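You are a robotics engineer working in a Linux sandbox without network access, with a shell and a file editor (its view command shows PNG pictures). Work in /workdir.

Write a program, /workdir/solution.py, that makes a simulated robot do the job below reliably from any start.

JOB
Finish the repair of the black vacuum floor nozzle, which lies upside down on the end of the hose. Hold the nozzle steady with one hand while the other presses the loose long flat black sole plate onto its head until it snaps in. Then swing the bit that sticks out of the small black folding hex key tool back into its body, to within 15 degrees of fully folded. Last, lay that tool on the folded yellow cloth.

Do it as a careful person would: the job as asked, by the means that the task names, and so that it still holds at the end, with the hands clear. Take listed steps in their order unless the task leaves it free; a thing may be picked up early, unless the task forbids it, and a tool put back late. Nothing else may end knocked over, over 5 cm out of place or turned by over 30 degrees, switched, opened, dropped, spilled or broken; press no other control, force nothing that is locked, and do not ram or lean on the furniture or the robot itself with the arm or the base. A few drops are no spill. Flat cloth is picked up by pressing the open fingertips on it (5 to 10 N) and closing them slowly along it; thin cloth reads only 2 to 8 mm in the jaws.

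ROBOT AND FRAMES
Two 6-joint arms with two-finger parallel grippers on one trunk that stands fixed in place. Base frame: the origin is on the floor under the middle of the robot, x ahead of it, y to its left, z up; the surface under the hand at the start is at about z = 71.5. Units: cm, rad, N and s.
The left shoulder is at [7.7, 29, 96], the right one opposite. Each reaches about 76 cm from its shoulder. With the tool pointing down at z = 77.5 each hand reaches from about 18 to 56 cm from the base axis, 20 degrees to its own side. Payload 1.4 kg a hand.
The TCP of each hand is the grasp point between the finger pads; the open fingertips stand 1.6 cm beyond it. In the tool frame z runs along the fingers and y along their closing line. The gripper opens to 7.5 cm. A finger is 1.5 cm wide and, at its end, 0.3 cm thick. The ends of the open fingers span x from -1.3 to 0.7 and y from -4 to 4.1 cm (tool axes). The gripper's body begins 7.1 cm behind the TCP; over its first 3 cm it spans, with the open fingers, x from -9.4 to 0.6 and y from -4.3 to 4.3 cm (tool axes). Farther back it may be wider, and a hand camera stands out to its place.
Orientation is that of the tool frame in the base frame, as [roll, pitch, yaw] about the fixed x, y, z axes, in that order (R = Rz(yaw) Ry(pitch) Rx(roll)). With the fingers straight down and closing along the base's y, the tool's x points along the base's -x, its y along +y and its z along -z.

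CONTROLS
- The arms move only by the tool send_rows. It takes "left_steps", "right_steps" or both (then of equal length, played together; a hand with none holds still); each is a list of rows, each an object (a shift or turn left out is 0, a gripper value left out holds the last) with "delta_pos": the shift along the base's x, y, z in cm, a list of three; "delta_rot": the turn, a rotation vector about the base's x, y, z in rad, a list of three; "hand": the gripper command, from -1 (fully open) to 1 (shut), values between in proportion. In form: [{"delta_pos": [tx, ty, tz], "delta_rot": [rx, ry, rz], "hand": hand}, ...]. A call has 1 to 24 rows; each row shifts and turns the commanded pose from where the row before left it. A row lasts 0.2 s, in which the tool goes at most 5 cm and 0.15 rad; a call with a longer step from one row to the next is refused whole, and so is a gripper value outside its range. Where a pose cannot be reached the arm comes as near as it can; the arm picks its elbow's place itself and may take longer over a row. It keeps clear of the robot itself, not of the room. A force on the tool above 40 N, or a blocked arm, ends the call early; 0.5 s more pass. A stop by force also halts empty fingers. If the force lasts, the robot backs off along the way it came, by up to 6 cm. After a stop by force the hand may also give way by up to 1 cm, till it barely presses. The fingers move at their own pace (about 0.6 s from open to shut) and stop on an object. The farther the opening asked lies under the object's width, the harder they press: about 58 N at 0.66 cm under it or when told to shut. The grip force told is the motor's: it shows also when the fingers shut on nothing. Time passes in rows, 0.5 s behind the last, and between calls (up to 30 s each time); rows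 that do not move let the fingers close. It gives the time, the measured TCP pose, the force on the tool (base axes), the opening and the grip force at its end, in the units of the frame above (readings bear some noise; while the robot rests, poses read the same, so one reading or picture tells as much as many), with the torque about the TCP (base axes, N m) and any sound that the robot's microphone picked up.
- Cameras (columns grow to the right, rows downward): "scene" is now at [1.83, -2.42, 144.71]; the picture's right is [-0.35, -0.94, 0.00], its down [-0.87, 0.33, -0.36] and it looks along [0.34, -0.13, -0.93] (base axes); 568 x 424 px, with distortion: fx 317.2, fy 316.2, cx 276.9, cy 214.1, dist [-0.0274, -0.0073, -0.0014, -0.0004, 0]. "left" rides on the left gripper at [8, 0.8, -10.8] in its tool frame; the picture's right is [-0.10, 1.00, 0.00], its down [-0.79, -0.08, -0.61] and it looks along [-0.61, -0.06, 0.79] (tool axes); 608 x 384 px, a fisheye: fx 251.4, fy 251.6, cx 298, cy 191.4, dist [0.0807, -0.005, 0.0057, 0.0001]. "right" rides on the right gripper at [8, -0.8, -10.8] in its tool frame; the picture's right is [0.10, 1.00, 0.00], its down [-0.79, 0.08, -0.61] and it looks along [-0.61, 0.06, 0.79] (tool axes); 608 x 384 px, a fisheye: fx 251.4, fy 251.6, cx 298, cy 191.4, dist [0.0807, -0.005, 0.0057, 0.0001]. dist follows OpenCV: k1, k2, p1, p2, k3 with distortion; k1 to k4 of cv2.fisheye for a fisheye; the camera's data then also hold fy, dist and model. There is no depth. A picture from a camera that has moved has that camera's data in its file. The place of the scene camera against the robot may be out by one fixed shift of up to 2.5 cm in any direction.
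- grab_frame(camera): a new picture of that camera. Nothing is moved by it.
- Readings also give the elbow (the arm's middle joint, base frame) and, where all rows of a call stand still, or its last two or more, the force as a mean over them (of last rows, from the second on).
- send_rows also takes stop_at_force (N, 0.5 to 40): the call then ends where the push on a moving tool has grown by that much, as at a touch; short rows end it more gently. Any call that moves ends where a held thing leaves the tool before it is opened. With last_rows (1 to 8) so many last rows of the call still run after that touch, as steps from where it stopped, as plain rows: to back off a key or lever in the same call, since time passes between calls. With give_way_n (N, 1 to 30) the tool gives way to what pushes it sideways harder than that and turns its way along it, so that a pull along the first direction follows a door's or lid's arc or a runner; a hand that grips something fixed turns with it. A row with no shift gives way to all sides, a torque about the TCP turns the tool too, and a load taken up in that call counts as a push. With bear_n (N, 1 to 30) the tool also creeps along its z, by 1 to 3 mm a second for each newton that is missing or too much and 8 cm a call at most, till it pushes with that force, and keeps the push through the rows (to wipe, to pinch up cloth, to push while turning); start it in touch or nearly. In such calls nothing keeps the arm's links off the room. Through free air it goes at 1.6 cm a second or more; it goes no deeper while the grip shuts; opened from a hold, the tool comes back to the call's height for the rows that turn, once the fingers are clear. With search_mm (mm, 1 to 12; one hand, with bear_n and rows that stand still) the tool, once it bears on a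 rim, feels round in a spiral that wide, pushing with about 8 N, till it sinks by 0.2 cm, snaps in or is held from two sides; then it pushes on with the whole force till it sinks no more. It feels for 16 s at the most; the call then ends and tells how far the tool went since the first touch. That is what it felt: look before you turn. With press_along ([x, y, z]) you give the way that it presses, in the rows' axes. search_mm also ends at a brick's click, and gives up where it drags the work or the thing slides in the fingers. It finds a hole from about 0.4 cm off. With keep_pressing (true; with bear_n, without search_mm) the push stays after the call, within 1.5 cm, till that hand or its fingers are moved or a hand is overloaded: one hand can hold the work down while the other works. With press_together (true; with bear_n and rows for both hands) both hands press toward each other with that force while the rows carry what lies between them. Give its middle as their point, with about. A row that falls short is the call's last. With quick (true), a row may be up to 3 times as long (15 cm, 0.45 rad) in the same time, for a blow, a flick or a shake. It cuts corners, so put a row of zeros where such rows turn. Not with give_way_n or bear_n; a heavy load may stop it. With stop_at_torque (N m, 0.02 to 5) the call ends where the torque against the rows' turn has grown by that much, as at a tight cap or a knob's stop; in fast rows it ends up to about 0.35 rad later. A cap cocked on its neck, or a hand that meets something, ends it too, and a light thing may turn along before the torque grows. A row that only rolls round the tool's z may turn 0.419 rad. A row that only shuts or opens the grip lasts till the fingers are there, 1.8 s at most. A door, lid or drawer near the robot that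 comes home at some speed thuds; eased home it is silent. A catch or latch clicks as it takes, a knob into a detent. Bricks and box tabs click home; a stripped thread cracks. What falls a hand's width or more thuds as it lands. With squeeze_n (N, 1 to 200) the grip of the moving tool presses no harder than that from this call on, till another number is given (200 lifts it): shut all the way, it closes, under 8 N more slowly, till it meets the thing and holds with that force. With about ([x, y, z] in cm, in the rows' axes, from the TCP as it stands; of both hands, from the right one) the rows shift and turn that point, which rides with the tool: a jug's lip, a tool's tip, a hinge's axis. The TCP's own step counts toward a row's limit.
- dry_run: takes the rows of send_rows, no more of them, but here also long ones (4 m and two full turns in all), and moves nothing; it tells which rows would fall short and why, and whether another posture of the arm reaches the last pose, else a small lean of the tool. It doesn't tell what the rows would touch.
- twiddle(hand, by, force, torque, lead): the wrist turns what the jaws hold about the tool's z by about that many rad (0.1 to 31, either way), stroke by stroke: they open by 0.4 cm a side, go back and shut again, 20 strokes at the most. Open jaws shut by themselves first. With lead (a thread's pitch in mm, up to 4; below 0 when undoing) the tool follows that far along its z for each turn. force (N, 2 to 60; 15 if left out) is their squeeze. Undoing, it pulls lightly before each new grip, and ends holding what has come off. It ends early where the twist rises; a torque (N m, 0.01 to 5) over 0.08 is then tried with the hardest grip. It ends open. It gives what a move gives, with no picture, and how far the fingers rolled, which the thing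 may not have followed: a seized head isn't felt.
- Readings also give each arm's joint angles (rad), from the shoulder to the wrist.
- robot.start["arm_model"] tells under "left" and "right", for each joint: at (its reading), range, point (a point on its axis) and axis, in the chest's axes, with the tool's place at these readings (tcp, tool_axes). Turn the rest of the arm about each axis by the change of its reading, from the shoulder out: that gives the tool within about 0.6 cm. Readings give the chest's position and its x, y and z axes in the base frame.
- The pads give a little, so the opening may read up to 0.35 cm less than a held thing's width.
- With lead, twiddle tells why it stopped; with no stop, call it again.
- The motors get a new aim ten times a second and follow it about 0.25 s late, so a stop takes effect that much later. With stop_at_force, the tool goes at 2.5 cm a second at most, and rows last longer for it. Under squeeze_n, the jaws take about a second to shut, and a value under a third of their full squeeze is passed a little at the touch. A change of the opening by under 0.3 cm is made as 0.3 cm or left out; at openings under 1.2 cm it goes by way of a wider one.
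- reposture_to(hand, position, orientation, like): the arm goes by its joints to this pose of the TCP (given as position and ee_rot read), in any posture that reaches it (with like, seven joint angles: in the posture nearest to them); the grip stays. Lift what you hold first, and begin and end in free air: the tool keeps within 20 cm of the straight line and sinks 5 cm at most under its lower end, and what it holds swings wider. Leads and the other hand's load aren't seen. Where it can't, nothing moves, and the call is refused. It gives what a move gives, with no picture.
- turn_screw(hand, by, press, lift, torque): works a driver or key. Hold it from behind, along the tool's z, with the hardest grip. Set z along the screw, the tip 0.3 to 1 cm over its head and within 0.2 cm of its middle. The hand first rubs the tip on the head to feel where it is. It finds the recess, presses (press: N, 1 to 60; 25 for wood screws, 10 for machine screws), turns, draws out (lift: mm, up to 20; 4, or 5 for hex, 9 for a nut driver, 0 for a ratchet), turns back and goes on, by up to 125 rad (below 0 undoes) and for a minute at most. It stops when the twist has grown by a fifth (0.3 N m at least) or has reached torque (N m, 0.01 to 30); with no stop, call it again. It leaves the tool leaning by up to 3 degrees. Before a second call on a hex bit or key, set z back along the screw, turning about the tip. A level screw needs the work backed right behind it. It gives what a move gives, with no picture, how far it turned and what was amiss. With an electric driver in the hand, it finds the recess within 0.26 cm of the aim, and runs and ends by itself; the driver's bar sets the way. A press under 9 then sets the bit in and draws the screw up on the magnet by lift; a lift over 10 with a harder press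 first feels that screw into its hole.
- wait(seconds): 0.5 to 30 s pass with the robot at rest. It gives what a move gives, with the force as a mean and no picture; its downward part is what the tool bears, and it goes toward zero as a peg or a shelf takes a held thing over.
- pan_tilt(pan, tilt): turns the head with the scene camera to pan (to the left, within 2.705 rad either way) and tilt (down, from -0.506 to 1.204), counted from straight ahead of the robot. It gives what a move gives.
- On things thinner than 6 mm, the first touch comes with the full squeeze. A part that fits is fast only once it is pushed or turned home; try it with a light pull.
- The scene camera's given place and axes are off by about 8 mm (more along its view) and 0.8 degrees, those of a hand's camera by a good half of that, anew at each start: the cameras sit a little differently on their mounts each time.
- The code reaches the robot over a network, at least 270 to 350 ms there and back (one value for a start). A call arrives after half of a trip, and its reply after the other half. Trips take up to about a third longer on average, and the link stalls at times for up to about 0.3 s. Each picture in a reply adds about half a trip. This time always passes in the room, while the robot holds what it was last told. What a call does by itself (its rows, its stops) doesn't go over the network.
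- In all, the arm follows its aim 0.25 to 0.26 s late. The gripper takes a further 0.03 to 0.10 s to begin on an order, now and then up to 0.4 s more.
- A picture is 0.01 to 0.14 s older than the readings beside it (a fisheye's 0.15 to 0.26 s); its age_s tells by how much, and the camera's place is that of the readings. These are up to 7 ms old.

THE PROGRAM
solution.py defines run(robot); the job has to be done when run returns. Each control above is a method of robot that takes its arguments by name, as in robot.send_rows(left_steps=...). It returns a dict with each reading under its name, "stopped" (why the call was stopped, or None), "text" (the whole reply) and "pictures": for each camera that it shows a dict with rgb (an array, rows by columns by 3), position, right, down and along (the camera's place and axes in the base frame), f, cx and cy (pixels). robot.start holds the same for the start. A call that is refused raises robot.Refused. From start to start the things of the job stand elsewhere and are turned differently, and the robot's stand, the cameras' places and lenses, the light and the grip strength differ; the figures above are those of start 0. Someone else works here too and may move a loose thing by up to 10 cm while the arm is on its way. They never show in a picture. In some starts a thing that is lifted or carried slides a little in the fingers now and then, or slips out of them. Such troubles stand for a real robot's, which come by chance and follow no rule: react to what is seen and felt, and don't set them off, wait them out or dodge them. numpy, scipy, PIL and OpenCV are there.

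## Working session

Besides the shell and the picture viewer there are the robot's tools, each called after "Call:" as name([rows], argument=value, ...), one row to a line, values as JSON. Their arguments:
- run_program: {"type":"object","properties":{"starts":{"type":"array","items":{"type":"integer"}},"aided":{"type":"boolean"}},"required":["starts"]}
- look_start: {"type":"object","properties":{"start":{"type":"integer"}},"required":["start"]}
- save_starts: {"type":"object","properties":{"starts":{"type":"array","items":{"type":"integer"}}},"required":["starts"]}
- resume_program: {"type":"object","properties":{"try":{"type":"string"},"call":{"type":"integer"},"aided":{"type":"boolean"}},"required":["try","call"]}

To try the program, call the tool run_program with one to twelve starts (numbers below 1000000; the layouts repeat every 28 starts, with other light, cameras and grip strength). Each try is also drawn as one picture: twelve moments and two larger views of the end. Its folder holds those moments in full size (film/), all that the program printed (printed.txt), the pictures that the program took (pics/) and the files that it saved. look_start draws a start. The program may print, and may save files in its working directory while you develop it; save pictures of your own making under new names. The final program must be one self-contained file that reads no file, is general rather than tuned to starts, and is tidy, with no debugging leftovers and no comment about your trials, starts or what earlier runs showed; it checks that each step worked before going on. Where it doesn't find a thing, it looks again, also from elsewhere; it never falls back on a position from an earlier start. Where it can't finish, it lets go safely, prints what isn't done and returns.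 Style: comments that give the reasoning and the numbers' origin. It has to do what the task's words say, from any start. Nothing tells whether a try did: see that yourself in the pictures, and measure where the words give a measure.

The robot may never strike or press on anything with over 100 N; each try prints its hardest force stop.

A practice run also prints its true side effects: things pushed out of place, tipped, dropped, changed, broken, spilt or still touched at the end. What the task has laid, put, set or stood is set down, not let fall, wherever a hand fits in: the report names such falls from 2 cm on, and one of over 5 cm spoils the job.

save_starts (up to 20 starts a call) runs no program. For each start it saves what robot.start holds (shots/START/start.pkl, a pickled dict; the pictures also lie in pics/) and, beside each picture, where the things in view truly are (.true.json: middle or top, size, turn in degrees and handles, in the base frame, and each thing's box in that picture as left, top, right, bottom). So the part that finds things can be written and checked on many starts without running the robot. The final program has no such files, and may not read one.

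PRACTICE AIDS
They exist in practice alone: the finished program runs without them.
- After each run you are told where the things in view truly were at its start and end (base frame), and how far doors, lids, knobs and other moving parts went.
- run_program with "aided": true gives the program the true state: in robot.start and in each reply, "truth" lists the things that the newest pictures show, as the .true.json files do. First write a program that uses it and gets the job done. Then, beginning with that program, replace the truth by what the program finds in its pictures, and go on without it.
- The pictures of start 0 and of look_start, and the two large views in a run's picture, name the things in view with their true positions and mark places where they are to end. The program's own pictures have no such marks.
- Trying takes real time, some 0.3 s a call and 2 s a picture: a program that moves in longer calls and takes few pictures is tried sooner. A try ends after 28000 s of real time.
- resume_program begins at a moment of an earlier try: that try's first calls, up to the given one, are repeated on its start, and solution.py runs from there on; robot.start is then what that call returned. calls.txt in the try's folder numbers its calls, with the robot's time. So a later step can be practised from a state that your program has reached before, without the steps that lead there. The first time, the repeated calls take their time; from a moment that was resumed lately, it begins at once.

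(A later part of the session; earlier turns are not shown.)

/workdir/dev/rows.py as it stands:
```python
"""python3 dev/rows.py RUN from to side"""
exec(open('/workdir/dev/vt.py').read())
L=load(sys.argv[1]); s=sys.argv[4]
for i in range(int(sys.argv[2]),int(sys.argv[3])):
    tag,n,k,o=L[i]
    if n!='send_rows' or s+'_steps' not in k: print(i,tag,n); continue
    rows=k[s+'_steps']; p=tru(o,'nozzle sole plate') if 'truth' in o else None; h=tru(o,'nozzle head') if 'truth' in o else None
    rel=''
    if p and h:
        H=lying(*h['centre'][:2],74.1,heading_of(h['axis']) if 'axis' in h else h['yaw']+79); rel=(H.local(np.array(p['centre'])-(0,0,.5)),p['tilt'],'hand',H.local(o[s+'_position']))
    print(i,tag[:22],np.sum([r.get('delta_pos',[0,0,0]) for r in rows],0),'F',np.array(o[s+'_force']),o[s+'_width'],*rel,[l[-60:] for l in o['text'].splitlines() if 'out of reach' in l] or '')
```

```bash
cd /workdir; grep '!!' runs/064_start6013/out.txt | head -20; python3 dev/rows.py 064_start6013 80 115 left | cut -c1-220
```

```text
82 !! ['press_plate', 'fit_plate'] snap None
85 !! ['rise', 'press_plate'] None stopped in row 4 (left hand): the force on the tool passed its limit at 40 N (the readings are from after the stop); the commanded pose is now the measured one
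86 !! ['rise', 'park'] None stopped in row 4 (left hand): the force on the tool passed its limit at 40 N (the readings are from after the stop); the commanded pose is now the measured one
87 !! ['rise', 'park'] None stopped in row 4 (left hand): the force on the tool passed its limit at 40 N (the readings are from after the stop); the commanded pose is now the measured one
88 !! ['rise', 'park'] None stopped in row 3 (left hand): the force on the tool passed its limit at 40 N (the readings are from after the stop); the commanded pose is now the measured one
95 !! ['rise', 'park'] None stopped in row 4 (left hand): the force on the tool passed its limit at 40 N (the readings are from after the stop); the commanded pose is now the measured one
96 !! ['rise', 'park'] None stopped in row 3 (left hand): the force on the tool passed its limit at 40 N (the readings are from after the stop); the commanded pose is now the measured one
97 !! ['rise', 'park'] None stopped in row 4 (left hand): the force on the tool passed its limit at 40 N (the readings are from after the stop); the commanded pose is now the measured one
145 !! ['rise', 'park'] None stopped in row 3 (left hand): the force on the tool passed its limit at 40 N (the readings are from after the stop); the commanded pose is now the measured one
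80 settle<poise [-0.08  0.29 -0.36] F [-7.1  5.4  1.4] 0.0 [-0.03  0.14  0.  ] 0 hand [ 1.14 -1.6   3.24] 
81 settle<poise [-0.01  0.2   0.07] F [ 0.6 -0.5  3.5] 0.0 [-0.03  0.14  0.  ] 0 hand [ 1.11 -1.43  3.28] 
82 press_plate<fit_plate [-6.69  4.39 -9.4 ] F [ 0.9 -1.  20.3] 0.0 [ 0.   0.  -0.2] 0 hand [ 0.81 -1.87  2.16] 
83 press_plate<fit_plate [ 6.69 -4.39  8.8 ] F [-1.7  1.   3.3] 0.0 [ 0.06  0.08 -0.1 ] 0 hand [ 1.29 -1.45  3.13] 
84 press_plate<fit_plate [ 1.   -0.66  0.91] F [-11.7   8.6   2.5] 0.0 [ 0.06  0.08 -0.1 ] 0 hand [ 3.14 -0.79  5.11] 
85 rise<press_plate [ 2.04 -1.45  6.6 ] F [-12.5   8.5  -1.5] 0.0 [ 0.06  0.08 -0.1 ] 0 hand [ 3.41 -0.84  5.26] ['(row 3: the arm is stretched; short by 1.6 cm and 0.017 rad)']
86 rise<park [0.   0.   3.34] F [ 9.6 -6.3 -1.2] 0.0 [ 0.06  0.08 -0.1 ] 0 hand [ 2.35 -1.26  6.02] ['3 (row 3: the arm is stretched; short by 0.8 cm and 0.0 rad)']
87 rise<park [0.   0.   2.58] F [ 6.6 -5.2 -0.6] 0.0 [ 0.06  0.08 -0.1 ] 0 hand [ 1.31 -1.65  6.83] 
88 rise<park [0.   0.   1.77] F [ 6.4 -4.1 -3. ] 0.0 [ 0.06  0.08 -0.1 ] 0 hand [-0.21 -2.35  5.12] 
89 put_back<park send_rows
90 open<put_back send_rows
91 rise<park send_rows
92 rise<park send_rows
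93 retake_aim<park reposture_to
94 travel<park send_rows
95 rise<park [ 0.21 -0.18  3.48] F [11.6 -9.  -2.3] 0.0 [ 0.06  0.08 -0.1 ] 0 hand [-1.14 -2.71  7.47] 
96 rise<park [0.   0.   1.13] F [ 3.4 -3.6 -1.1] 0.0 [ 0.06  0.08 -0.1 ] 0 hand [-2.44 -3.28  6.58] 
97 rise<park [0.   0.   2.02] F [10.1 -7.  -0.7] 0.0 [ 0.06  0.08 -0.1 ] 0 hand [-2.88 -3.39  7.68] 
98 scan<survey pan_tilt
99 scan<survey grab_frame
100 scan<fold_bit pan_tilt
101 scan<fold_bit grab_frame
102 open<look_at_tool send_rows
103 may_follow<reaches dry_run
104 travel<look_at_tool send_rows
105 look_at_tool<fold_bit grab_frame
106 may_follow<reaches dry_run
107 may_follow<reaches dry_run
108 may_follow<reaches dry_run
109 may_follow<reaches dry_run
110 may_follow<reaches dry_run
111 may_follow<reaches dry_run
112 travel<last_look send_rows
113 last_look<grasp_tool grab_frame
114 settle<grasp_tool send_rows
```

```bash
cd /workdir; cat src/10_base.py src/20_arm.py
```

```text
"""Snap the sole plate onto the nozzle, fold the hex key tool, lay it on the cloth.

Lengths are in cm, forces in N, named angles (heading, tilt, lean) in degrees.
"""
import copy
from collections import Counter, namedtuple
from contextlib import suppress

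import cv2
import numpy as np
from scipy.spatial.transform import Rotation

TABLE = 71.5  # height of the work top, from the task; contacts are found by touch
UP = np.array([0.0, 0.0, 1.0])


class Trouble(Exception):
    """A step did not turn out as it should; the text says what was seen or felt."""


class Slip(Trouble):
    """What the hand held has slid in its fingers, or left them."""


class Undone(Trouble):
    """The result of the step before has not lasted."""


# ---------------------------------------------------------------- geometry

def turn(vector):
    """Rotation matrix of a rotation vector (rad)."""
    return Rotation.from_rotvec(vector).as_matrix()


def turn_between(start, end):
    """Rotation vector (rad, base axes) that takes one orientation to another."""
    return Rotation.from_matrix(end @ start.T).as_rotvec()


def yawed(heading):
    return turn(np.radians(heading) * UP)


def heading_of(vector):
    return np.degrees(np.arctan2(vector[1], vector[0]))


def wrapped(angle, period=360.0):
    return (angle + period / 2) % period - period / 2


def pointing(heading, tilt=0.0, lean=0.0):
    """Hand orientation: fingers down, then tilted toward the heading and leant to its left.

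    The jaws close across the heading. The camera rides behind the fingers, and
    the gripper's body stands out ahead of them.
    """
    return (yawed(heading) @ turn([np.radians(lean), 0, 0]) @ turn([0, -np.radians(tilt), 0])
            @ np.diag([-1.0, 1.0, -1.0]))


class Pose(namedtuple("Pose", "p R")):
    """A place and an orientation; a @ b is b, given in a's frame, in the outer frame."""

    def __matmul__(self, other):
        return Pose(self.at(other.p), self.R @ other.R)

    def at(self, points):
        return np.asarray(points, float) @ self.R.T + self.p

    def local(self, points):
        return (np.asarray(points, float) - self.p) @ self.R

    def inverse(self):
        return Pose(-self.p @ self.R, self.R.T)

    def shifted(self, offset):
        return Pose(self.p + offset, self.R)

    @property
    def heading(self):
        return heading_of(self.R[:, 0])


def lying(x, y, z, heading):
    return Pose(np.array([x, y, z], float), yawed(heading))


# ---------------------------------------------------------------- arms

JOINTS = [0, 1, 3, 4, 5, 6]  # the third of the seven readings is a fixed dummy
STIFFNESS = np.array([80.0, 80.0, 80.0, 10.0, 10.0, 10.0])  # N m/rad: motor torque over joint lag
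JAW_SPAN = 7.5
MAX_ROWS = 24
MAX_LEAD = 2.0  # more than the joints' sag and friction need; at 2 to 6 N/cm it keeps a blocked hand gentle
REST = {"delta_pos": [0, 0, 0]}


def row_between(start, end, count=1):
    """The row that, played count times, leads from one pose to the other."""
    return {"delta_pos": ((end.p - start.p) / count).tolist(),
            "delta_rot": (turn_between(start.R, end.R) / count).tolist()}


class Arm:
    """One arm. Rows shift the commanded pose ("aim"), which the soft joints trail."""

    def __init__(self, rig, side):
        self.rig, self.side = rig, side
        model = rig.reading["arm_model"][side]
        chest = np.array(rig.reading["chest position"])
        self.home = np.array(model["at"])[JOINTS]
        self.limits = np.array(model["range"])[JOINTS]
        self.points = np.array(model["point"])[JOINTS] + chest
        axes = np.array(model["axis"])[JOINTS]
        self.axes = axes / np.linalg.norm(axes, axis=1, keepdims=True)
        self.tool = Pose(np.array(model["tcp"]) + chest,
                         Rotation.from_matrix(np.array(model["tool_axes"]).T).as_matrix())
        self.aim = self.pose
        self.twist = np.eye(3)  # how the hand was last seen to be turned from its reading
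        self.camera_shift = np.zeros(3)  # in the tool frame: where its camera truly sits against the given place
        self.haven = None  # while the jaws are shut: an aim at which what they hold rests on its support

    def read(self, name):
        return np.array(self.rig.reading[f"{self.side}_{name}"], float)

    @property
    def pose(self):
        return Pose(self.read("position"), Rotation.from_euler("xyz", self.read("ee_rot")).as_matrix())

    @property
    def width(self):
        return float(self.read("width"))

    @property
    def joints(self):
        return self.read("joint angles")[JOINTS]

    def look(self):
        picture = self.rig.call("grab_frame", camera=self.side)["pictures"][self.side]
        return View(picture, self.pose.R @ self.camera_shift, self.pose, self.width)

    def outward(self, point):
        """Heading from the shoulder's upright axis to a point."""
        return heading_of(point - self.points[0])

    def forward(self, joints):
        """Tool pose at these joint angles, and its Jacobian (m and rad per rad)."""
        frame = Pose(np.zeros(3), np.eye(3))
        points, axes = [], []
        for point, axis, change in zip(self.points, self.axes, joints - self.home):
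            points.append(frame.at(point))
            axes.append(frame.R @ axis)
            R = turn(axis * change)
            frame = frame @ Pose(point - R @ point, R)
        pose = frame @ self.tool
        return pose, np.vstack([np.cross(axes, (pose.p - points) / 100).T, np.transpose(axes)])

    def solve(self, pose, joints=None):
        """Joint angles for a pose (damped least squares), or None if it is out of reach."""
        joints = self.home.copy() if joints is None else joints
        weight = np.array([100, 100, 100, 20, 20, 20.0])  # 1 rad counts as 20 cm, the hand's length
        for _ in range(60):
            now, jacobian = self.forward(joints)
            error = np.r_[pose.p - now.p, 20 * turn_between(now.R, pose.R)]
            if np.linalg.norm(error) < 0.02:
                return joints
            J = jacobian * weight[:, None]
            step = J.T @ np.linalg.solve(J @ J.T + np.eye(6), error)
            joints = np.clip(joints + step * min(1, 0.4 / np.abs(step).max()), *self.limits.T)
        return None

    def reaches(self, *poses):
        """True with room to spare (1.5 cm farther out, 0.05 rad inside each joint's range) and clear of the robot."""
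        way = [self.aim]
        for pose in poses:
            joints = self.solve(pose.shifted(1.5 * yawed(self.outward(pose.p))[:, 0]))
            if joints is None or np.abs(joints[:, None] - self.limits).min() < 0.05 or self.solve(pose) is None:
                return False
            way += self.route(way[-1], pose, MAX_ROWS // len(poses))
        return self.may_follow(way[1:])

    def may_follow(self, poses):
        rows = [row_between(*pair) for pair in zip([self.aim] + poses, poses)]
        return "every row is in reach" in self.rig.call("dry_run", **{f"{self.side}_steps": rows})["text"]

    def route(self, start, end, count=None):
        """Poses from start to end, even in the joints so that each is in reach, and never below both."""
        first, last = self.solve(start, self.joints), self.solve(end)
        if last is None:
            raise Trouble(f"the {self.side} hand cannot reach {np.round(end.p)}")
        first = self.joints if first is None else first
        count = count or int(np.abs(last - first).max() / 0.1) + 1
        way = [self.forward(first + (last - first) * k / count)[0] for k in range(1, count)]
        return [via.shifted(UP * max(0, min(start.p[2], end.p[2]) - via.p[2])) for via in way] + [end]

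    def send(self, rows, **options):
        """Play rows; a stop, or a row that falls short, leaves the aim where the hand is."""
        for first in range(0, len(rows), MAX_ROWS):
            part = rows[first:first + MAX_ROWS]
            reply = self.rig.call("send_rows", **{f"{self.side}_steps": part}, **options)
            for row in part:
                self.aim = Pose(self.aim.p + row.get("delta_pos", 0),
                                turn(row.get("delta_rot", np.zeros(3))) @ self.aim.R)
            # Rows that stand still are not cut short, though a hand that bears on something may be told of as such.
            moving = any("delta_rot" in row for row in part)
            short = [line for line in reply["text"].splitlines() if moving and "out of reach" in line]
            if reply["stopped"] or short:
                self.aim = self.pose
                reason = reply["stopped"] or short[0]
                raise (Slip if "left the tool" in reason else Trouble)(reason)

    def follow(self, poses, step=3.5, rest=1, **options):
        """Move the aim through these poses in straight lines, then rest for some rows."""
        rows = []
        for start, end in zip([self.aim] + poses, poses):
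            count = int(max(np.linalg.norm(end.p - start.p) / step,
                            np.linalg.norm(turn_between(start.R, end.R)) / 0.13)) + 1
            rows += [row_between(start, end, count)] * count
        self.send(rows + [REST] * rest, **options)

    def go(self, pose, **options):
        self.follow([pose], **options)

    def travel(self, pose, rest=2):
        """A long move through free air. The rest lets the fisheye's picture, 0.26 s old at most, catch up."""
        self.follow(self.route(self.aim, pose), rest=rest)

    def settle(self, pose, within=0.15):
        """Go to a nearby pose, nudging the aim till the reading, which sag and friction hold off it, is there."""
        for enough in [within] * 7 + [within + 0.4] * 3:  # joints that stick and slip may not come nearer
            shift, rotation = pose.p - self.pose.p, turn_between(self.pose.R, pose.R)
            if np.linalg.norm(shift) < enough and np.linalg.norm(rotation) < enough / 15:
                return
            lead = self.aim.p + shift - pose.p
            lead *= min(1, MAX_LEAD / (np.linalg.norm(lead) + 1e-9))
            self.go(Pose(pose.p + lead, turn(rotation) @ self.aim.R), step=2)
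        if np.linalg.norm(pose.p - self.pose.p) > within + 0.5:
            raise Trouble(f"the {self.side} hand is held {np.linalg.norm(pose.p - self.pose.p):.1f} cm off its goal")

    def poise(self, pose, gap, within=0.2):
        """Stand this far over a pose; gives the aim that would bring the hand right to it."""
        self.settle(pose.shifted(gap * UP), within)
        return self.aim.shifted(-gap * UP)

    def rise(self, height):
        """Lift straight up by at least this much. Any push is taken off first, or it would drag the hand sideways."""
        top = self.pose.p[2] + height
        if height > 0.15:
            self.follow([self.pose, self.pose.shifted((height + 0.2) * UP)], step=2)
        for _ in range(2):
            if self.pose.p[2] < top - 0.15:
                self.go(self.aim.shifted(UP * (top + 0.2 - self.pose.p[2])), step=2)

    def pressing(self, force, aim):
        """The aim that adds a straight downward push to a given one. Aiming lower alone would push outward too."""
        joints = self.solve(aim, self.joints)
        if joints is not None:
            return self.forward(joints - force * self.forward(joints)[1][2] / STIFFNESS)[0]
        raise Trouble(f"the {self.side} hand is at the end of its reach")

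    def retake_aim(self):
        """After bear_n has crept by an untold way, name the pose outright. The hand must be in free air."""
        self.aim = self.pose.shifted(0.5 * UP)
        self.rig.call("reposture_to", hand=self.side, position=self.aim.p.tolist(),
                      orientation=self.read("ee_rot").tolist(), like=self.read("joint angles").tolist())

    def open(self, width=JAW_SPAN):
        self.haven = None
        self.send([{"hand": 1 - 2 * width / JAW_SPAN}, REST])

    def shut(self, squeeze):
        self.haven = self.aim
        self.send([{"hand": 1}] + [REST] * 5, squeeze_n=squeeze)
        return self.width


class Rig:
    """The robot, its latest readings and its two arms."""

    def __init__(self, robot):
        self.robot, self.reading = robot, dict(robot.start)
        self.left, self.right = Arm(self, "left"), Arm(self, "right")
        self.sounds = ""  # all that the microphone has picked up
        self.misses = Counter()  # for each thing: how often a hand has not found it where it was said to be
        self.scene_shift = np.zeros(3)  # brings the scene camera into agreement with the right hand's

    def call(self, control, **arguments):
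        try:
            reply = getattr(self.robot, control)(**arguments)
        except self.robot.Refused as refusal:
            raise Trouble(f"{control} was refused: {refusal}") from refusal
        self.reading.update(reply)
        self.sounds += str(reply.get("heard") or "")
        return reply

    @property
    def snapped(self):
        """Whether the sole plate was heard to snap in, and not to pop out since."""
        return self.sounds.rfind("snap") > self.sounds.rfind("pop")

    def scan(self, pan, tilt):
        self.call("pan_tilt", pan=pan, tilt=tilt)
        return View(self.call("grab_frame", camera="scene")["pictures"]["scene"], self.scene_shift)
```

```bash
cd /workdir; cat src/60_plate.py src/90_run.py
```

```text
# ---------------------------------------------------------------- step 1: the sole plate

NECK = np.array([-0.9, -13.7, 0.0])  # a straight piece of the neck, far enough back to leave the other hand room
TIP = 1.6  # the fingertips end this far below the TCP, at any tilt from 0 to 35 degrees
BRISTLES, PLATE_TOP = 0.35, 0.9  # heights over the face of the head
BAND_MIDDLE = -0.45  # across the plate: midway between the step and the groove that flank a raised band on its top
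ROOMY = 9.0  # a plate this far from the head's middle line leaves room for an open finger between them


def hold_nozzle(rig, rough, beside):
    """Grip the neck with the right hand; gives the nozzle's pose."""
    hand = rig.right
    hand.open()
    hand.travel(stance(hand, rough, (0, -10, 13), 90, (15, 25, 35)))
    nozzle = sight(hand, hand.look(), NOZZLE, rough.pose, 12, headings=near(rough.pose.heading, 30),
                   least=0.38, beside=beside)  # the rear wall lies in shadow, which costs some of the fit
    note('neck', nozzle, 'nozzle')  #D
    if np.linalg.norm(nozzle.pose.p - rough.pose.p) < 5:  # no more than the cameras can disagree by
        rig.scene_shift += nozzle.pose.p - rough.pose.p
    grip = pointing(73, 33)  # along that piece, and leaning back from the head
    hand.travel(nozzle.hand(NECK + 5.5 * UP, grip), rest=0)
    hand.settle(nozzle.hand(NECK, grip), within=0.25)
    if abs(hand.shut(30) - 3.8) > 0.5:  # the neck is 3.9 thick, and the pads give up to 0.35
        raise Trouble(f"the jaws read {hand.width:.1f} cm on the nozzle's neck")
    return nozzle.pose


def plate_grip(hand, alongs, across, height, *places):
    """How to take the plate at these places: the first way in reach, which is as central and upright as can be."""
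    for along in alongs:
        for tilt in (12, 20, 28, 34, 38):
            grip = Pose(np.array([along, across, TIP + height]), pointing(0, tilt))
            if hand.reaches(*(place.hand(grip.p + offset, grip.R) for place in places
                              for offset in ((-3, 0, 3), (0, 0, 0), (0, 0, 5)))):
                return grip
    raise Trouble("the sole plate is out of reach")


def make_room(hand, nozzle, across):
    """Slide the held nozzle back from a plate that lies this far from its middle line; gives its new pose."""
    before = hand.pose
    hand.settle(before.shifted(min(across - ROOMY, 0) * nozzle.R[:, 1]), within=0.4)
    hand.haven = hand.aim
    print('   slid', hand.pose.p - before.p, hand.read('force'))  #D
    return nozzle.shifted(hand.pose.p - before.p)


def fetch_plate(hand, view, head, guess):
    """Grip the plate by its long edges; gives the head and the plate as last seen, and the grip.

    One edge is only 0.4 high, so the fingertips must be on the table.
    """
    plate = facing(sight(hand, view.without(NOZZLE, head), PLATE, guess, 13), head.pose.heading)
    plate, head = track(hand, view, [(PLATE, plate), (HEAD, head)])
    note('over', plate, 'sole plate'); note('over', head, 'nozzle')  #D
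    grip = plate_grip(hand, (-6, -8, -10, -11.5), 0, 0, head, plate)  # from -6 on, its near end is in view
    print('grip', grip.p, np.degrees(turn_between(pointing(0), grip.R)))  #D
    # The plate will hide the head, so the head is measured now, from the posture that will place it.
    hand.travel(head.hand(grip.p + (-2.5, 0, 3), grip.R))
    head, plate = track(hand, hand.look(), [(HEAD, head), (PLATE, plate)])
    note('bare', head, 'nozzle'); note('bare', plate, 'sole plate')  #D
    hand.follow([plate.hand(grip.p + (-2.5, 0, height), grip.R) for height in (6, 3)], rest=2)
    plate, = track(hand, hand.look(), [(PLATE, plate)])
    note('pre', plate, 'sole plate')  #D
    if abs(grip_plate(hand, plate, grip) - 5.4) > 0.2:  # it is 5.5 wide, and the pads give a little
        raise Trouble(f"the jaws read {hand.width:.1f} cm on the sole plate")
    return head, plate, grip


def grip_plate(hand, plate, grip):
    """Go down till the fingertips bear on what is under them, and shut the jaws; gives their opening."""
    touching = hand.poise(plate.hand(*grip), 0.8, within=0.15)
    hand.go(hand.pressing(5, touching), step=1)  # pictures tell the height only to that 0.8 cm
    print('touch', plate.pose.local(hand.pose.p), grip.p, hand.read('force'))  #D
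    return hand.shut(50)


def hand_in(hand, sighting):
    """The hand's pose in a thing's frame."""
    return sighting.pose.inverse() @ Pose(hand.pose.p, sighting.twist @ hand.pose.R)


def let_in(hand, head, held, start):
    """Let the held plate into the channel between the head's bristles, from this place in the head's frame."""
    print('held', held.p, np.degrees(turn_between(pointing(0), held.R)))  #D
    seat = head.hand(held.p + start, held.R)
    over = seat.shifted(1.8 * UP)  # on the way the hand sags by up to 1 cm, and the plate's ribs would catch
    hand.settle(Pose(np.r_[hand.pose.p[:2], over.p[2]], over.R), within=0.5)  # level first, as its far end may droop
    hand.settle(over, within=0.5)
    hand.poise(seat, 0.9)
    hand.settle(seat, within=0.08)
    hand.open(hand.width + 0.85)  # a wider opening would brush a wheel
    hand.rise(3)


def place_plate(hand, head, plate, grip):
    """Carry the plate over to the head."""
    # First out from under whatever overhangs its far end, then up beside the head.
    sideways = -np.clip(head.pose.local(plate.pose.p)[1] - 9.5, 0, 3) * head.pose.R[:, 1]
    hand.settle(plate.hand(grip.p + 0.9 * UP, grip.R), within=0.4)
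    hand.go(hand.aim.shifted(sideways), step=1.5, rest=0)
    hand.haven = hand.haven.shifted(sideways)
    hand.rise(3.0)
    guess = Pose(hand.pose.p, hand.twist @ hand.pose.R) @ grip.inverse()
    plate, = track(hand, hand.look(), [(PLATE, plate._replace(pose=guess))])
    note('held', plate, 'sole plate')  #D
    held = hand_in(hand, plate)
    try:
        # The fingertips stay just over the bristles. Off the front row the plate slides in; on the rear row it would ride.
        let_in(hand, head, held, (0.03, 0.3, 0.6))
    except Slip:  # across the head's edge it would spoil any new view of the head, so that is put right at once
        along, across, _ = (hand_in(hand, head) @ held.inverse()).p
        print('   slipped at', along, across)  #D
        hand.rise(3)
        if across > 3.3:  # beyond the front bristles it tips off, and its middle comes to lie at 5.5 or more
            make_room(hand.rig.right, head.pose, max(across, 5.5))
            raise
        push_in(hand, head, along, across)


def push_in(hand, head, along, across):
    """Push a plate that overhangs the head back by its front edge, with the shut fingertips just over the bristles."""
    stroke = -(across + 1) * head.pose.R[:, 1]
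    poses = (head.hand((along - 1, across + 4.2, BRISTLES + 0.2 + TIP), pointing(0, tilt)) for tilt in (10, 18, 26, 32, 38))
    pose = first_in_reach(hand, poses, lambda pose: (pose.shifted(2 * UP), pose))
    hand.shut(60)
    hand.travel(pose.shifted(2 * UP), rest=0)
    hand.settle(pose)
    with suppress(Trouble):  # it ends against the plate in its channel
        hand.settle(pose.shifted(stroke), within=0.3)
    hand.rise(3)
    hand.look(); rel('pushed')  #D


def reseat_plate(hand, head, offset):
    """Take the plate by the raised band along its top, and let it in anew. Dragging would not do: its ribs catch."""
    print('   reseat')  #D
    plate = head._replace(pose=head.pose @ offset)
    grip = plate_grip(hand, (-4, -6, -7.5), BAND_MIDDLE, 0.5, plate)  # beyond 8 there is no groove for the front finger
    print('   band', grip.p, np.degrees(turn_between(pointing(0), grip.R)))  #D
    across = 0.35 if offset.p[1] < -0.2 else 0.12  # taken off the rear bristles it hangs askew, and falls back by 0.25
    hand.open(3.2)
    hand.travel(plate.hand(grip.p + 2.5 * UP, grip.R), rest=0)
    with suppress(Slip):  # it has then dropped back onto the head
        # The band is 1.9 wide, and 3.1 with the rear edge; 3.5 would take in the head's own ridge.
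        if 1.6 < grip_plate(hand, plate, grip) < 3.2 and not hand.rig.snapped:
            print('   width', hand.width); rel('gripped')  #D
            held = hand_in(hand, plate)
            hand.rise(1.5)
            let_in(hand, head, held, (0.07, across, 0.35))
            return
    print('   missed', hand.width)  #D
    hand.go(hand.pose)
    hand.open(hand.width + 0.6)
    hand.rise(3)


def plate_offset(hand, head):
    """Look down on the head; gives it anew, and the plate's pose on it.

    The other hand keeps the head still, so it is held close to its last sighting: an overhanging plate would pull it off.
    """
    hand.open(6.3)  # wide enough to see between the fingers
    hand.travel(stance(hand, head, (-8, 0, 5), 0, (0, 8, 16, 24, 32)))
    view = hand.look()
    head, = view.fit([(COVERED_HEAD, head.pose)], head.twist, doubt=(1, 1, 1, 0.3, 3))
    note('top', head, 'nozzle'); rel('top')  #D
    offset = view.plate_marks(head)
    if not offset or head.score < 0.35:  # an overhang takes up to half of the outline
        raise Trouble("the sole plate does not show on the head")
    print('   offset', offset.p[:2], round(offset.heading, 1))  #D
    return head, offset


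def press_plate(hand, head):
    """Press on the plate's very middle, as it only tips if pressed beside it; up to the 30 N that such a fit may need.

    Upright fingers spare the soft wrist. The deep aim that gives the force must keep clear of the other arm too.
    """
    poses = (head.hand((-0.5, 0, PLATE_TOP + TIP), pointing(heading, tilt, lean))
             for tilt in (10, 18, 26, 32, 38) for heading, lean in ((0, 0), (15, 0), (20, -10)))
    pose = first_in_reach(hand, poses, lambda pose: (pose.shifted(3 * UP), pose, hand.pressing(30, pose)))
    print('   touch at', np.degrees(turn_between(head.twist.T @ head.pose.R @ pointing(0), pose.R)))  #D
    hand.shut(60)
    hand.travel(pose.shifted(2.5 * UP), rest=0)
    touching = hand.poise(pose, 0.6)
    hand.go(hand.pressing(20, touching), step=1.2, rest=2)  # a deeper aim would count as a blocked arm
    print('   press', head.pose.local(hand.pose.p), hand.read('force'), hand.rig.sounds)  #D
    way = hand.pressing(30, touching).p - hand.aim.p
    way /= np.linalg.norm(way)
    if not hand.rig.snapped:
        with suppress(Trouble):  # at full stretch the arm ends this as blocked, which only lets the force off
            hand.follow([], rest=15, bear_n=min(30, -32 * way[2]), press_along=way.tolist())
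        print('   bear', way, head.pose.local(hand.pose.p), hand.read('force'), hand.rig.sounds)  #D
    hand.go(touching, step=2)
    for _ in range(4):  # bear_n has moved the aim by an untold way; what is left of the push shows it
        if hand.read("force")[2] > 3:
            hand.aim = hand.aim.shifted(1.5 * way)
            hand.go(touching)
    hand.rise(3)
    hand.retake_aim()


def fit_plate(rig):
    """Hold the nozzle, put the plate on its head, and line it up and press till it is heard to snap."""
    if rig.snapped:
        return
    hand = rig.left
    rough = survey(rig.right, NOZZLE)
    beside = None  # the plate's pose in the nozzle's frame; if it is not to be seen, it may lie on the head already
    with suppress(Trouble):
        beside = rough.pose.inverse() @ survey(hand, PLATE).pose
    nozzle = hold_nozzle(rig, rough, beside)
    spot = Sighting(nozzle @ (beside or lying(0, 10, -NOZZLE.height, 0)), np.eye(3), 0)
    if beside and abs(beside.p[0]) < 15 and 5 < beside.p[1] < ROOMY:
        nozzle = make_room(rig.right, nozzle, beside.p[1])
        beside = nozzle.inverse() @ spot.pose
    hand.open()
    hand.travel(stance(hand, facing(spot, nozzle.heading), (-12, -5, 14), 0, (5, 15, 25, 35, 45)))
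    view = hand.look()
    head = sight(hand, view, HEAD, nozzle, 5, headings=near(nozzle.heading), beside=beside)
    if beside:
        head, plate, grip = fetch_plate(hand, view, head, head.pose @ beside)
        place_plate(hand, head, plate, grip)
    pressed = False
    for _ in range(14):
        seen, offset = plate_offset(hand, head)
        if np.linalg.norm(offset.p) < 0.6:  # nothing overhangs, so this is the best sighting yet
            head = seen
        # Beyond these limits it rides on the bristles, or sinks in beside its catches.
        lined_up = -0.18 < offset.p[0] < 0.42 and -0.23 < offset.p[1] < 0.13 and abs(offset.heading) < 1.7
        pressed = rig.snapped or lined_up and not pressed  # if one press has not done it, a second will not
        if pressed:
            press_plate(hand, seen)
        else:
            reseat_plate(hand, seen, offset)
        if pressed and rig.snapped:
            plate_offset(hand, head)  #D
            rig.right.open()
            return
    raise Trouble("the sole plate does not snap in")

# ---------------------------------------------------------------- the job

def get_ready(rig):
    for arm in (rig.left, rig.right):
        calibrate(arm)


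STEPS = [("checking the hands' cameras", get_ready), ("snapping the sole plate in", fit_plate), ("folding the bit", fold_bit),
         ("laying the tool on the cloth", lay_tool)]
MAX_TROUBLES = 10


def clear_hands(rig):
    """Park both hands. A stop on the way out has backed the hand off, so another go may get through."""
    for arm in (rig.left, rig.right):
        for _ in range(3):
            try:
                park(arm)
                break
            except Trouble as trouble:
                print(f"parking the {arm.side} hand: {trouble}")


def run(robot):
    """Each step begins with clear hands and a fresh look, so after any trouble it can simply begin again."""
    rig = Rig(robot)
    clear_hands(rig)
    done = troubles = 0
    while done < len(STEPS) and troubles < MAX_TROUBLES:
        name, step = STEPS[done]
        try:
            step(rig)
            done += 1
        except Trouble as trouble:
            print(f"{name}: {trouble}")
            troubles += 1
            done -= isinstance(trouble, Undone)
        clear_hands(rig)
    if done < len(STEPS):
        print("Not done: " + ", ".join(name for name, _ in STEPS[done:]) + ".")
    else:
        print("Done: the sole plate is snapped in, and the folded tool lies on the cloth.")
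```

```bash
cd /workdir; cat src/70_tool.py src/80_cloth.py; grep -n "def park" -A45 src/50_find.py; grep -n "def put_back" -A25 src/*.py | head -60
```

```text
# ---------------------------------------------------------------- step 2: the bit

PIVOT, BIT = 3.3, 4.3  # the bit's hinge lies this far from the tool's middle; the bit's length
BRIDGE = 0.7  # height over the tool's middle of the flat back between its cheeks
TOOL_OPENING = 6.0  # 1 cm to spare on each side, yet narrow enough to fit in beside the nozzle
CARRY = 4.3  # the tool's underside then clears the nozzle's head, and a slip is no hard fall
GRIP_HEIGHT = TIP - TOOL.height  # of the TCP over the tool's middle, with the fingertips on the table
FOLD_GRIP = Pose(np.array([-0.7, 0, GRIP_HEIGHT]), pointing(0, 32))  # from the tail, so that the hand can pitch far
FLIP_GRIP = Pose(np.array([-2.0, 0, GRIP_HEIGHT]), pointing(0, 42))
PLAIN_GRIPS = [Pose(GRIP_HEIGHT * UP, pointing(heading, tilt)) for tilt in (20, 30, 36) for heading in (0, 180)]


def can_hold(hand, grip, *places):
    """Whether the hand, with this grip, gets down to the tool at each of these places and up again."""
    return hand.reaches(*(place.hand(grip.p + height * UP, grip.R) for place in places for height in (CARRY + 1, 0)))


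def look_at_tool(hand, guess):
    """Sight the tool from above, its x along the bit; gives it, whether the bit sticks out and whether it lies overturned.

    Where the bit is faint, or the fingers or a dark thing could hide it, it looks again from another side.
    """
    hand.open(TOOL_OPENING)
    for swing in (0, 0, -40, 40):
        outward = Sighting(lying(*guess, hand.outward(guess) + swing), hand.twist, 0)
        aside = (0, 4, -4)[hand.rig.misses[TOOL.name] % 3]  # after a miss, another viewpoint
        hand.travel(stance(hand, outward, (-2, aside, 10), 0, (20, 30, 40, 50)))
        view = hand.look()
        tool = sight(hand, view, TOOL, outward.pose, 13)
        guess = tool.pose.p
        contrasts, visible = zip(*(view.rod_contrast(tool, (4.5 * end, 0, 0), (6.8 * end, 0, 0)) for end in (1, -1)))
        sticks_out = max(contrasts) > 0.14  # the bit gives 0.2 to 1, less the more it mirrors the wood; bare wood under 0.1
        note('tool', tool, 'hex key tool'); print('   bit', np.array(contrasts), visible, view.overturned(tool))  #D
        if max(contrasts) > 0.2 or max(contrasts) < 0.1 and all(visible):
            break
    return facing(tool, tool.pose.heading + 180 * np.argmax(contrasts)), sticks_out, view.overturned(tool)


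def last_look(hand, tool, hover):
    """Check on the tool from just above it, which also takes out the errors of the hand's readings."""
    hand.travel(hover)
    tool, = track(hand, hand.look(), [(TOOL, tool)])
    note('near', tool, 'hex key tool')  #D
    return tool


def grasp_tool(hand, tool, grip):
    """Take the tool by its cheeks, with the fingertips on the table; gives it as last seen, at the height felt."""
    tool = last_look(hand, tool, tool.hand(grip.p + 4.9 * UP, grip.R))
    hand.settle(tool.hand(grip.p + 2.6 * UP, grip.R), within=0.3)
    touching = hand.poise(tool.hand(*grip), 1.0, within=0.15)  # pictures tell the height only to 0.8 cm
    hand.go(hand.pressing(4, touching), step=1)
    felt = tool.pose.local(hand.pose.p)[2] - GRIP_HEIGHT
    print('   felt', tool.pose.local(hand.pose.p) - grip.p, hand.read('force'))  #D
    if abs(hand.shut(60) - 4.05) > 0.3:  # the tool is 4.1 wide
        raise Trouble(f"the jaws read {hand.width:.1f} cm on the hex key tool")
    return tool._replace(pose=tool.pose.shifted(felt * UP))


def carry_tool(hand, place, grip):
    """Lift the held tool and bring it over a place. Once it slides it may drop next, so then it must be taken anew."""
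    gripped = hand.look()

    def check_hold():
        if hand.look().has_slid(gripped, grip):
            raise Slip("the hex key tool has slid in the fingers")

    hand.rise(TABLE + CARRY + TOOL.height + GRIP_HEIGHT - hand.pose.p[2])
    check_hold()
    down = place.hand(*grip)
    hand.travel(down.shifted(UP * (hand.aim.p[2] - down.p[2])))
    hand.haven = down
    check_hold()


def set_down(hand, place, grip):
    """Lower the held tool till it bears lightly on what is under it, and let go."""
    touching = hand.poise(place.hand(*grip), 0.9, within=0.25)
    if hand.read("force")[2] < 5:  # else it bears already, as friction alone reads 3 at most here
        hand.go(hand.pressing(3, touching), step=0.7)
    bit('setdown')  #D
    hand.open(TOOL_OPENING)
    hand.rise(4.5)


def fold_way(spot):
    """Hand poses that fold the bit on the table and leave the tool lying flat at a spot.

    The bit swings in through the tool's underside. So the tool is stood nose down on the bit's
    tip, and is then led forward and down over that tip, which the table's friction holds.
    Flat on the table, the hinge is 0.95 over the tip: the bit is then 13 degrees from fully folded.
    """
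    tip = np.array([PIVOT - BIT * np.cos(np.radians(13)), 0, 0.15 - TOOL.height])
    way = []
    for bit, body in ((85, 85), (98, 85), (112, 83), (126, 78), (140, 69), (155, 57), (166, 45), (166, 22), (167, 0)):
        bit_axis, tool_axes = (turn([0, np.radians(slope), 0]) for slope in (bit, body))
        tool = Pose(tip - BIT * bit_axis[:, 0] - PIVOT * tool_axes[:, 0], tool_axes)
        way.append(spot.hand(*(tool @ FOLD_GRIP)))
    return way


def flip_way(spot):
    """Hand poses that right an overturned tool: stood on the bit's tip, it is led over that tip and pivots in the jaws.

    From just past upright on, the bit bears against its stop. The hand pitches back only as its body nears the table.
    """
    length = PIVOT + BIT - FLIP_GRIP.p[0]
    tip = np.array([-6, 0, 0.15 - TOOL.height])  # so the tip and the tool's last place are both near the spot
    way = []
    for body, tilt in ((97, -55), (107, -55), (117, -55), (127, -50), (137, -42), (147, -33), (157, -24), (166, -15), (174, -5)):
        middle = tip - length * turn([0, np.radians(body), 0])[:, 0]
        way.append(spot.hand(middle - GRIP_HEIGHT * pointing(0, tilt + 42)[:, 2], pointing(0, tilt)))
    return way


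# pushes: on the table at each pose of the way, firmer at first to make sure of the tip's hold.
Motion = namedtuple("Motion", "grip way pushes squeeze")
FOLD = Motion(FOLD_GRIP, fold_way, (6, 6, 5, 4, 3, 3, 3, 3, 3), 60)
FLIP = Motion(FLIP_GRIP, flip_way, (4, 4, 3, 3, 3, 2, 2, 2, 2), 4)


def fold_spot(hand, tool, scene, rough, motion):
    """The roomiest place near the tool where the hand can make that motion.

    The hand can pitch so far only up to 49 cm from its shoulder, and heading 94 to 98 degrees off the line from there.
    """
    floor_room, head_room = (scene.room(rough, cloth_counts) for cloth_counts in (True, False))
    steps = np.arange(-22, 22.5)
    x, y, off = (values.ravel() for values in np.meshgrid(steps, steps, (94, 98, -94, -98)))
    places = tool.pose.p + np.c_[x, y, 0 * x]
    radial = (places - hand.points[0]).T
    headings = heading_of(radial) + off
    ahead = np.c_[np.cos(np.radians(headings)), np.sin(np.radians(headings)), 0 * x]
    fingers = np.minimum(floor_room(places + 2.5 * ahead), floor_room(places - 2.5 * ahead))  # open, they need 3.5
    body = np.minimum(head_room(places + 9 * ahead), head_room(places + 13 * ahead))  # it dips to 5 cm over the table
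    tip = floor_room(places + (PIVOT + BIT) * ahead)
    radius = np.hypot(*radial[:2])
    merit = (np.minimum(fingers, 5.5) + 0.5 * np.minimum(body, 6) + 0.3 * np.minimum(tip, 2)
             + 0.3 * ahead @ tool.pose.R[:, 0] - 0.05 * np.hypot(x, y) - 0.2 * np.maximum(radius - 45, 0))
    roomy = [k for k in np.argsort(-merit) if radius[k] < 49 and fingers[k] > 3.5]
    for k in roomy[:360:3]:
        spot = tool._replace(pose=lying(*places[k], headings[k]))
        way = motion.way(spot)
        if hand.reaches(spot.hand(*motion.grip).shifted(5 * UP), way[0].shifted(3 * UP), way[3], way[-1]):
            print('   spot', places[k], round(spot.pose.heading), off[k], np.array([fingers[k], body[k], tip[k], radius[k]]), roomy.index(k))  #D
            return spot
    raise Trouble("there is no room on the table to fold the bit")


def touch_bridge(hand, tool, force):
    """Press the shut fingertips on the middle of the tool's back; gives the aim at which they barely touch."""
    heading = hand.outward(tool.pose.p) - tool.pose.heading
    hover = stance(hand, tool, (0, 0, BRIDGE + TIP + 3), heading, (10, 18, 26, 32, 38, 45))
    tool = last_look(hand, tool, hover)
    touch = Pose(tool.pose.p + (BRIDGE + TIP) * UP, hover.R)
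    hand.shut(60)
    touching = hand.poise(touch, 0.7)
    hand.go(hand.pressing(force, touching), step=1.2, rest=2)
    print('   bridge', hand.pose.p - touch.p, hand.read('force'))  #D
    if np.linalg.norm(hand.pose.p - touch.p) > 1.2:
        hand.go(touching.shifted(UP))
        raise Trouble("the fingertips did not land on the hex key tool's back")
    return touching


def draw_nearer(hand, tool, room):
    """Drag a tool that lies too far out for any grip toward the shoulder, by the clearest way; gives its new place."""
    body = tool.pose.at([(x, 0, 0) for x in (-2.5, 0, 2.5, 5.5)])
    options = []
    for heading in hand.outward(tool.pose.p) + np.arange(135, 226, 15):
        for length in range(4, 21, 2):
            shift = length * yawed(heading)[:, 0]
            nearer = tool._replace(pose=tool.pose.shifted(shift * (length - 3) / length))  # 3 cm to spare
            if any(hand.solve(nearer.hand(*grip)) is not None for grip in PLAIN_GRIPS[:4]):
                tightest = min(room(body + share * shift).min() for share in (0.4, 0.7, 1))
                options.append((min(tightest, 4) - 0.1 * length, shift.tolist()))
                break
    if not options:
        raise Trouble("the hex key tool is out of reach")
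    shift = np.array(max(options)[1])
    print('   drag', shift, max(options)[0])  #D
    touching = touch_bridge(hand, tool, 6)
    hand.follow([hand.pressing(6, touching.shifted(share * shift)) for share in (0.33, 0.66, 1)], step=0.8)
    hand.go(touching.shifted(shift), rest=0)
    hand.rise(4)
    return tool.pose.p + shift


def lead_over_tip(hand, spot, motion):
    """Make one of those motions with a light push on the table, and let go of the tool as it lies."""
    way, pushes = motion.way(spot), motion.pushes
    hand.rise((way[0].p[2] + 2.5 - hand.pose.p[2]) / 2)  # so the bit's tip keeps 2 cm over the table as it swings down
    bit('high')  #D
    hand.travel(way[0].shifted(2.5 * UP), rest=0)
    bit('pitched')  #D
    hand.settle(way[0].shifted(1.4 * UP), within=0.2)  # a twist of 6 degrees moves the tip by up to 0.9
    lead = Pose(hand.aim.p - way[0].p - 1.4 * UP, hand.aim.R @ way[0].R.T)  # what sag and friction take up
    way = [Pose(pose.p + lead.p, lead.R @ pose.R) for pose in way]
    bit('start')  #D
    hand.go(hand.pressing(pushes[0], way[0]), step=0.8)
    print('   tip', hand.pose.p - way[0].p + lead.p, hand.read('force'), hand.aim.p - way[0].p)  #D
    if hand.pose.p[2] < way[0].p[2] - lead.p[2] - 1.5:  # this push alone takes a free hand down by over 2
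        raise Trouble("the bit's tip does not meet the table")
    hand.follow([hand.pressing(push, pose) for push, pose in zip(pushes, way)], step=0.8, squeeze_n=motion.squeeze)
    bit('flat')  #D
    hand.open(TOOL_OPENING)
    hand.rise(4.5)
    bit('released')  #D


def fold_bit(rig):
    """Fold the bit against the table, then press the tool flat on it."""
    hand = rig.right
    rough = survey(hand, TOOL, RIGHT_SIDE)
    scene = rig.scan(*AHEAD)
    place = rough.pose.p
    for _ in range(7):
        tool, sticks_out, overturned = look_at_tool(hand, place)
        if not sticks_out:
            hand.go(touch_bridge(hand, tool, 12), rest=0)
            bit('fingertip')  #D
            return
        motion = FLIP if overturned else FOLD
        grips = [grip for grip in [motion.grip] + PLAIN_GRIPS if can_hold(hand, grip, tool)]
        if not grips:
            place = draw_nearer(hand, tool, scene.room(rough.pose, True))
            continue
        spot = fold_spot(hand, tool, scene, rough.pose, motion)
        grip = next((grip for grip in grips if can_hold(hand, grip, spot)), grips[0])
        tool = grasp_tool(hand, tool, grip)
        spot = tool._replace(pose=lying(*spot.pose.p[:2], tool.pose.p[2], spot.pose.heading))
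        carry_tool(hand, spot, grip)
        if grip is motion.grip:
            lead_over_tip(hand, spot, motion)
        else:  # here it can be taken from the tail
            set_down(hand, spot, grip)
        place = spot.pose.p
    raise Trouble("the bit still sticks out")

# ---------------------------------------------------------------- step 3: onto the cloth

def on_cloth(hand, cloth, tool, grip):
    """The place for the tool in the middle of the cloth, turned so that the hand points away from its shoulder."""
    for swing in (0, 45, -45, 90, -90):
        heading = hand.outward(cloth.pose.p) + swing - heading_of(grip.R[:, 2])
        place = tool._replace(pose=lying(*cloth.pose.p[:2], TABLE + CLOTH.height + TOOL.height, heading))
        if can_hold(hand, grip, place):
            return place
    raise Trouble("the cloth is out of reach")


def lay_tool(rig):
    """Lay the tool in the middle of the cloth."""
    hand = rig.right
    cloth = survey(hand, CLOTH)
    rough = survey(hand, TOOL, RIGHT_SIDE)
    scene = rig.scan(*AHEAD)
    place = rough.pose.p
    for _ in range(5):
        tool, sticks_out, _ = look_at_tool(hand, place)
        if sticks_out:
            raise Undone("the bit sticks out again")
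        if np.abs(cloth.pose.local(tool.pose.p)[:2]).max() < 3:  # all of it is then on the cloth
            return
        grip = next((grip for grip in PLAIN_GRIPS if can_hold(hand, grip, tool)), None)
        if grip is None:
            place = draw_nearer(hand, tool, scene.room(rough.pose, False))
            continue
        tool = grasp_tool(hand, tool, grip)
        for _ in range(3):  # the cloth may have been moved meanwhile
            goal = on_cloth(hand, cloth, tool, grip)
            carry_tool(hand, goal, grip)
            cloth = sight(hand, hand.look(), CLOTH, cloth.pose, 13)
            note('cloth', cloth, 'cloth')  #D
            if np.linalg.norm((cloth.pose.p - goal.pose.p)[:2]) < 3:
                break
        goal = goal._replace(pose=Pose(np.r_[cloth.pose.p[:2], goal.pose.p[2]], goal.pose.R))
        set_down(hand, goal, grip)
        place = goal.pose.p
    raise Trouble("the hex key tool does not lie on the cloth")

17:def park(arm):
18-    """Let go safely, and take the hand out to its own side, clear of the table and the scene camera's view."""
19-    if arm.haven and arm.width > 1:
20-        put_back(arm)
21-    side = np.sign(arm.points[0][1])
22-    parked = Pose(np.array([28, 42 * side, 96.0]), pointing(20 * side))
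23-    if np.linalg.norm(arm.pose.p - parked.p) > 3:
24-        arm.rise(TABLE + 11 - arm.pose.p[2])
25-        arm.retake_aim()
26-        arm.travel(parked, rest=0)
27-
28-
29-def calibrate(arm):
30-    """A hand's camera may sit a centimetre off its given place; where the fingers show in its picture tells how.
31-
32-    The hand turns between pictures, so that each stretch of their outline has something red behind it once.
33-    """
34-    arm.open()
35-    start, backdrop = arm.aim, 0
36-    for heading in -np.sign(start.p[1]) * np.array([0, 30, 60]):
37-        arm.go(Pose(start.p, yawed(heading) @ start.R), rest=2)
38-        view = arm.look()
39-        view.ground = backdrop = np.maximum(backdrop, view.ground)
40-    view.free[:] = 1
41-    fingers, = view.fit([(FINGERS, view.hand)], np.eye(3), doubt=(0.3, 0.3, 0.3, 1, 0.1))
42-    print('camera', arm.side, round(fingers.score, 2), -view.hand.local(fingers.pose.p))  #D
43-    if fingers.score > 0.35:  # 0.6 at best, as the rest of the outline lies inside the gripper's
44-        arm.camera_shift -= view.hand.local(fingers.pose.p)
45-    arm.go(start)
46-
47-
48-def survey(hand, shape, region=WORKPLACE):
49-    """Find a thing roughly: with the scene camera turned this way and that, or with the hand's from high up.
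50-
51-    Each time that a find turns out wrong, the search begins with another view.
52-    """
53-    rig = hand.rig
54-    side = np.sign(hand.points[0][1])
55-    views = [("scene", AHEAD), ("hand", (43, 10 * side)), ("scene", (-0.5, 1.0)), ("hand", (40, 22 * side)),
56-             ("scene", (0.4, 1.0)), ("scene", (-0.05, 0.7))]
57-    for k in range(len(views)):
58-        camera, where = views[(k + rig.misses[shape.name]) % len(views)]
59-        if camera == "scene":
60-            view = rig.scan(*where)
61-        else:
62-            hand.travel(Pose(np.array([*where, 95.0]), pointing(0, 15)))
src/50_find.py:8:def put_back(arm):
src/50_find.py-9-    """Set what the hand still holds down at its haven, and let go."""
src/50_find.py-10-    if np.linalg.norm((arm.pose.p - arm.haven.p)[:2]) > 2 or np.linalg.norm(turn_between(arm.pose.R, arm.haven.R)) > 0.5:
src/50_find.py-11-        arm.rise(TABLE + 7 - arm.pose.p[2])
src/50_find.py-12-        arm.travel(Pose(np.r_[arm.haven.p[:2], TABLE + 7], arm.haven.R), rest=0)
src/50_find.py-13-    arm.go(arm.haven, step=1)
src/50_find.py-14-    arm.open(min(arm.width + 1, JAW_SPAN))  # no wider, as a finger may stand in a slot or beside a wheel
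src/50_find.py-15-
src/50_find.py-16-
src/50_find.py-17-def park(arm):
src/50_find.py-18-    """Let go safely, and take the hand out to its own side, clear of the table and the scene camera's view."""
src/50_find.py-19-    if arm.haven and arm.width > 1:
src/50_find.py-20-        put_back(arm)
src/50_find.py-21-    side = np.sign(arm.points[0][1])
src/50_find.py-22-    parked = Pose(np.array([28, 42 * side, 96.0]), pointing(20 * side))
src/50_find.py-23-    if np.linalg.norm(arm.pose.p - parked.p) > 3:
src/50_find.py-24-        arm.rise(TABLE + 11 - arm.pose.p[2])
src/50_find.py-25-        arm.retake_aim()
src/50_find.py-26-        arm.travel(parked, rest=0)
src/50_find.py-27-
src/50_find.py-28-
src/50_find.py-29-def calibrate(arm):
src/50_find.py-30-    """A hand's camera may sit a centimetre off its given place; where the fingers show in its picture tells how.
src/50_find.py-31-
src/50_find.py-32-    The hand turns between pictures, so that each stretch of their outline has something red behind it once.
src/50_find.py-33-    """
```

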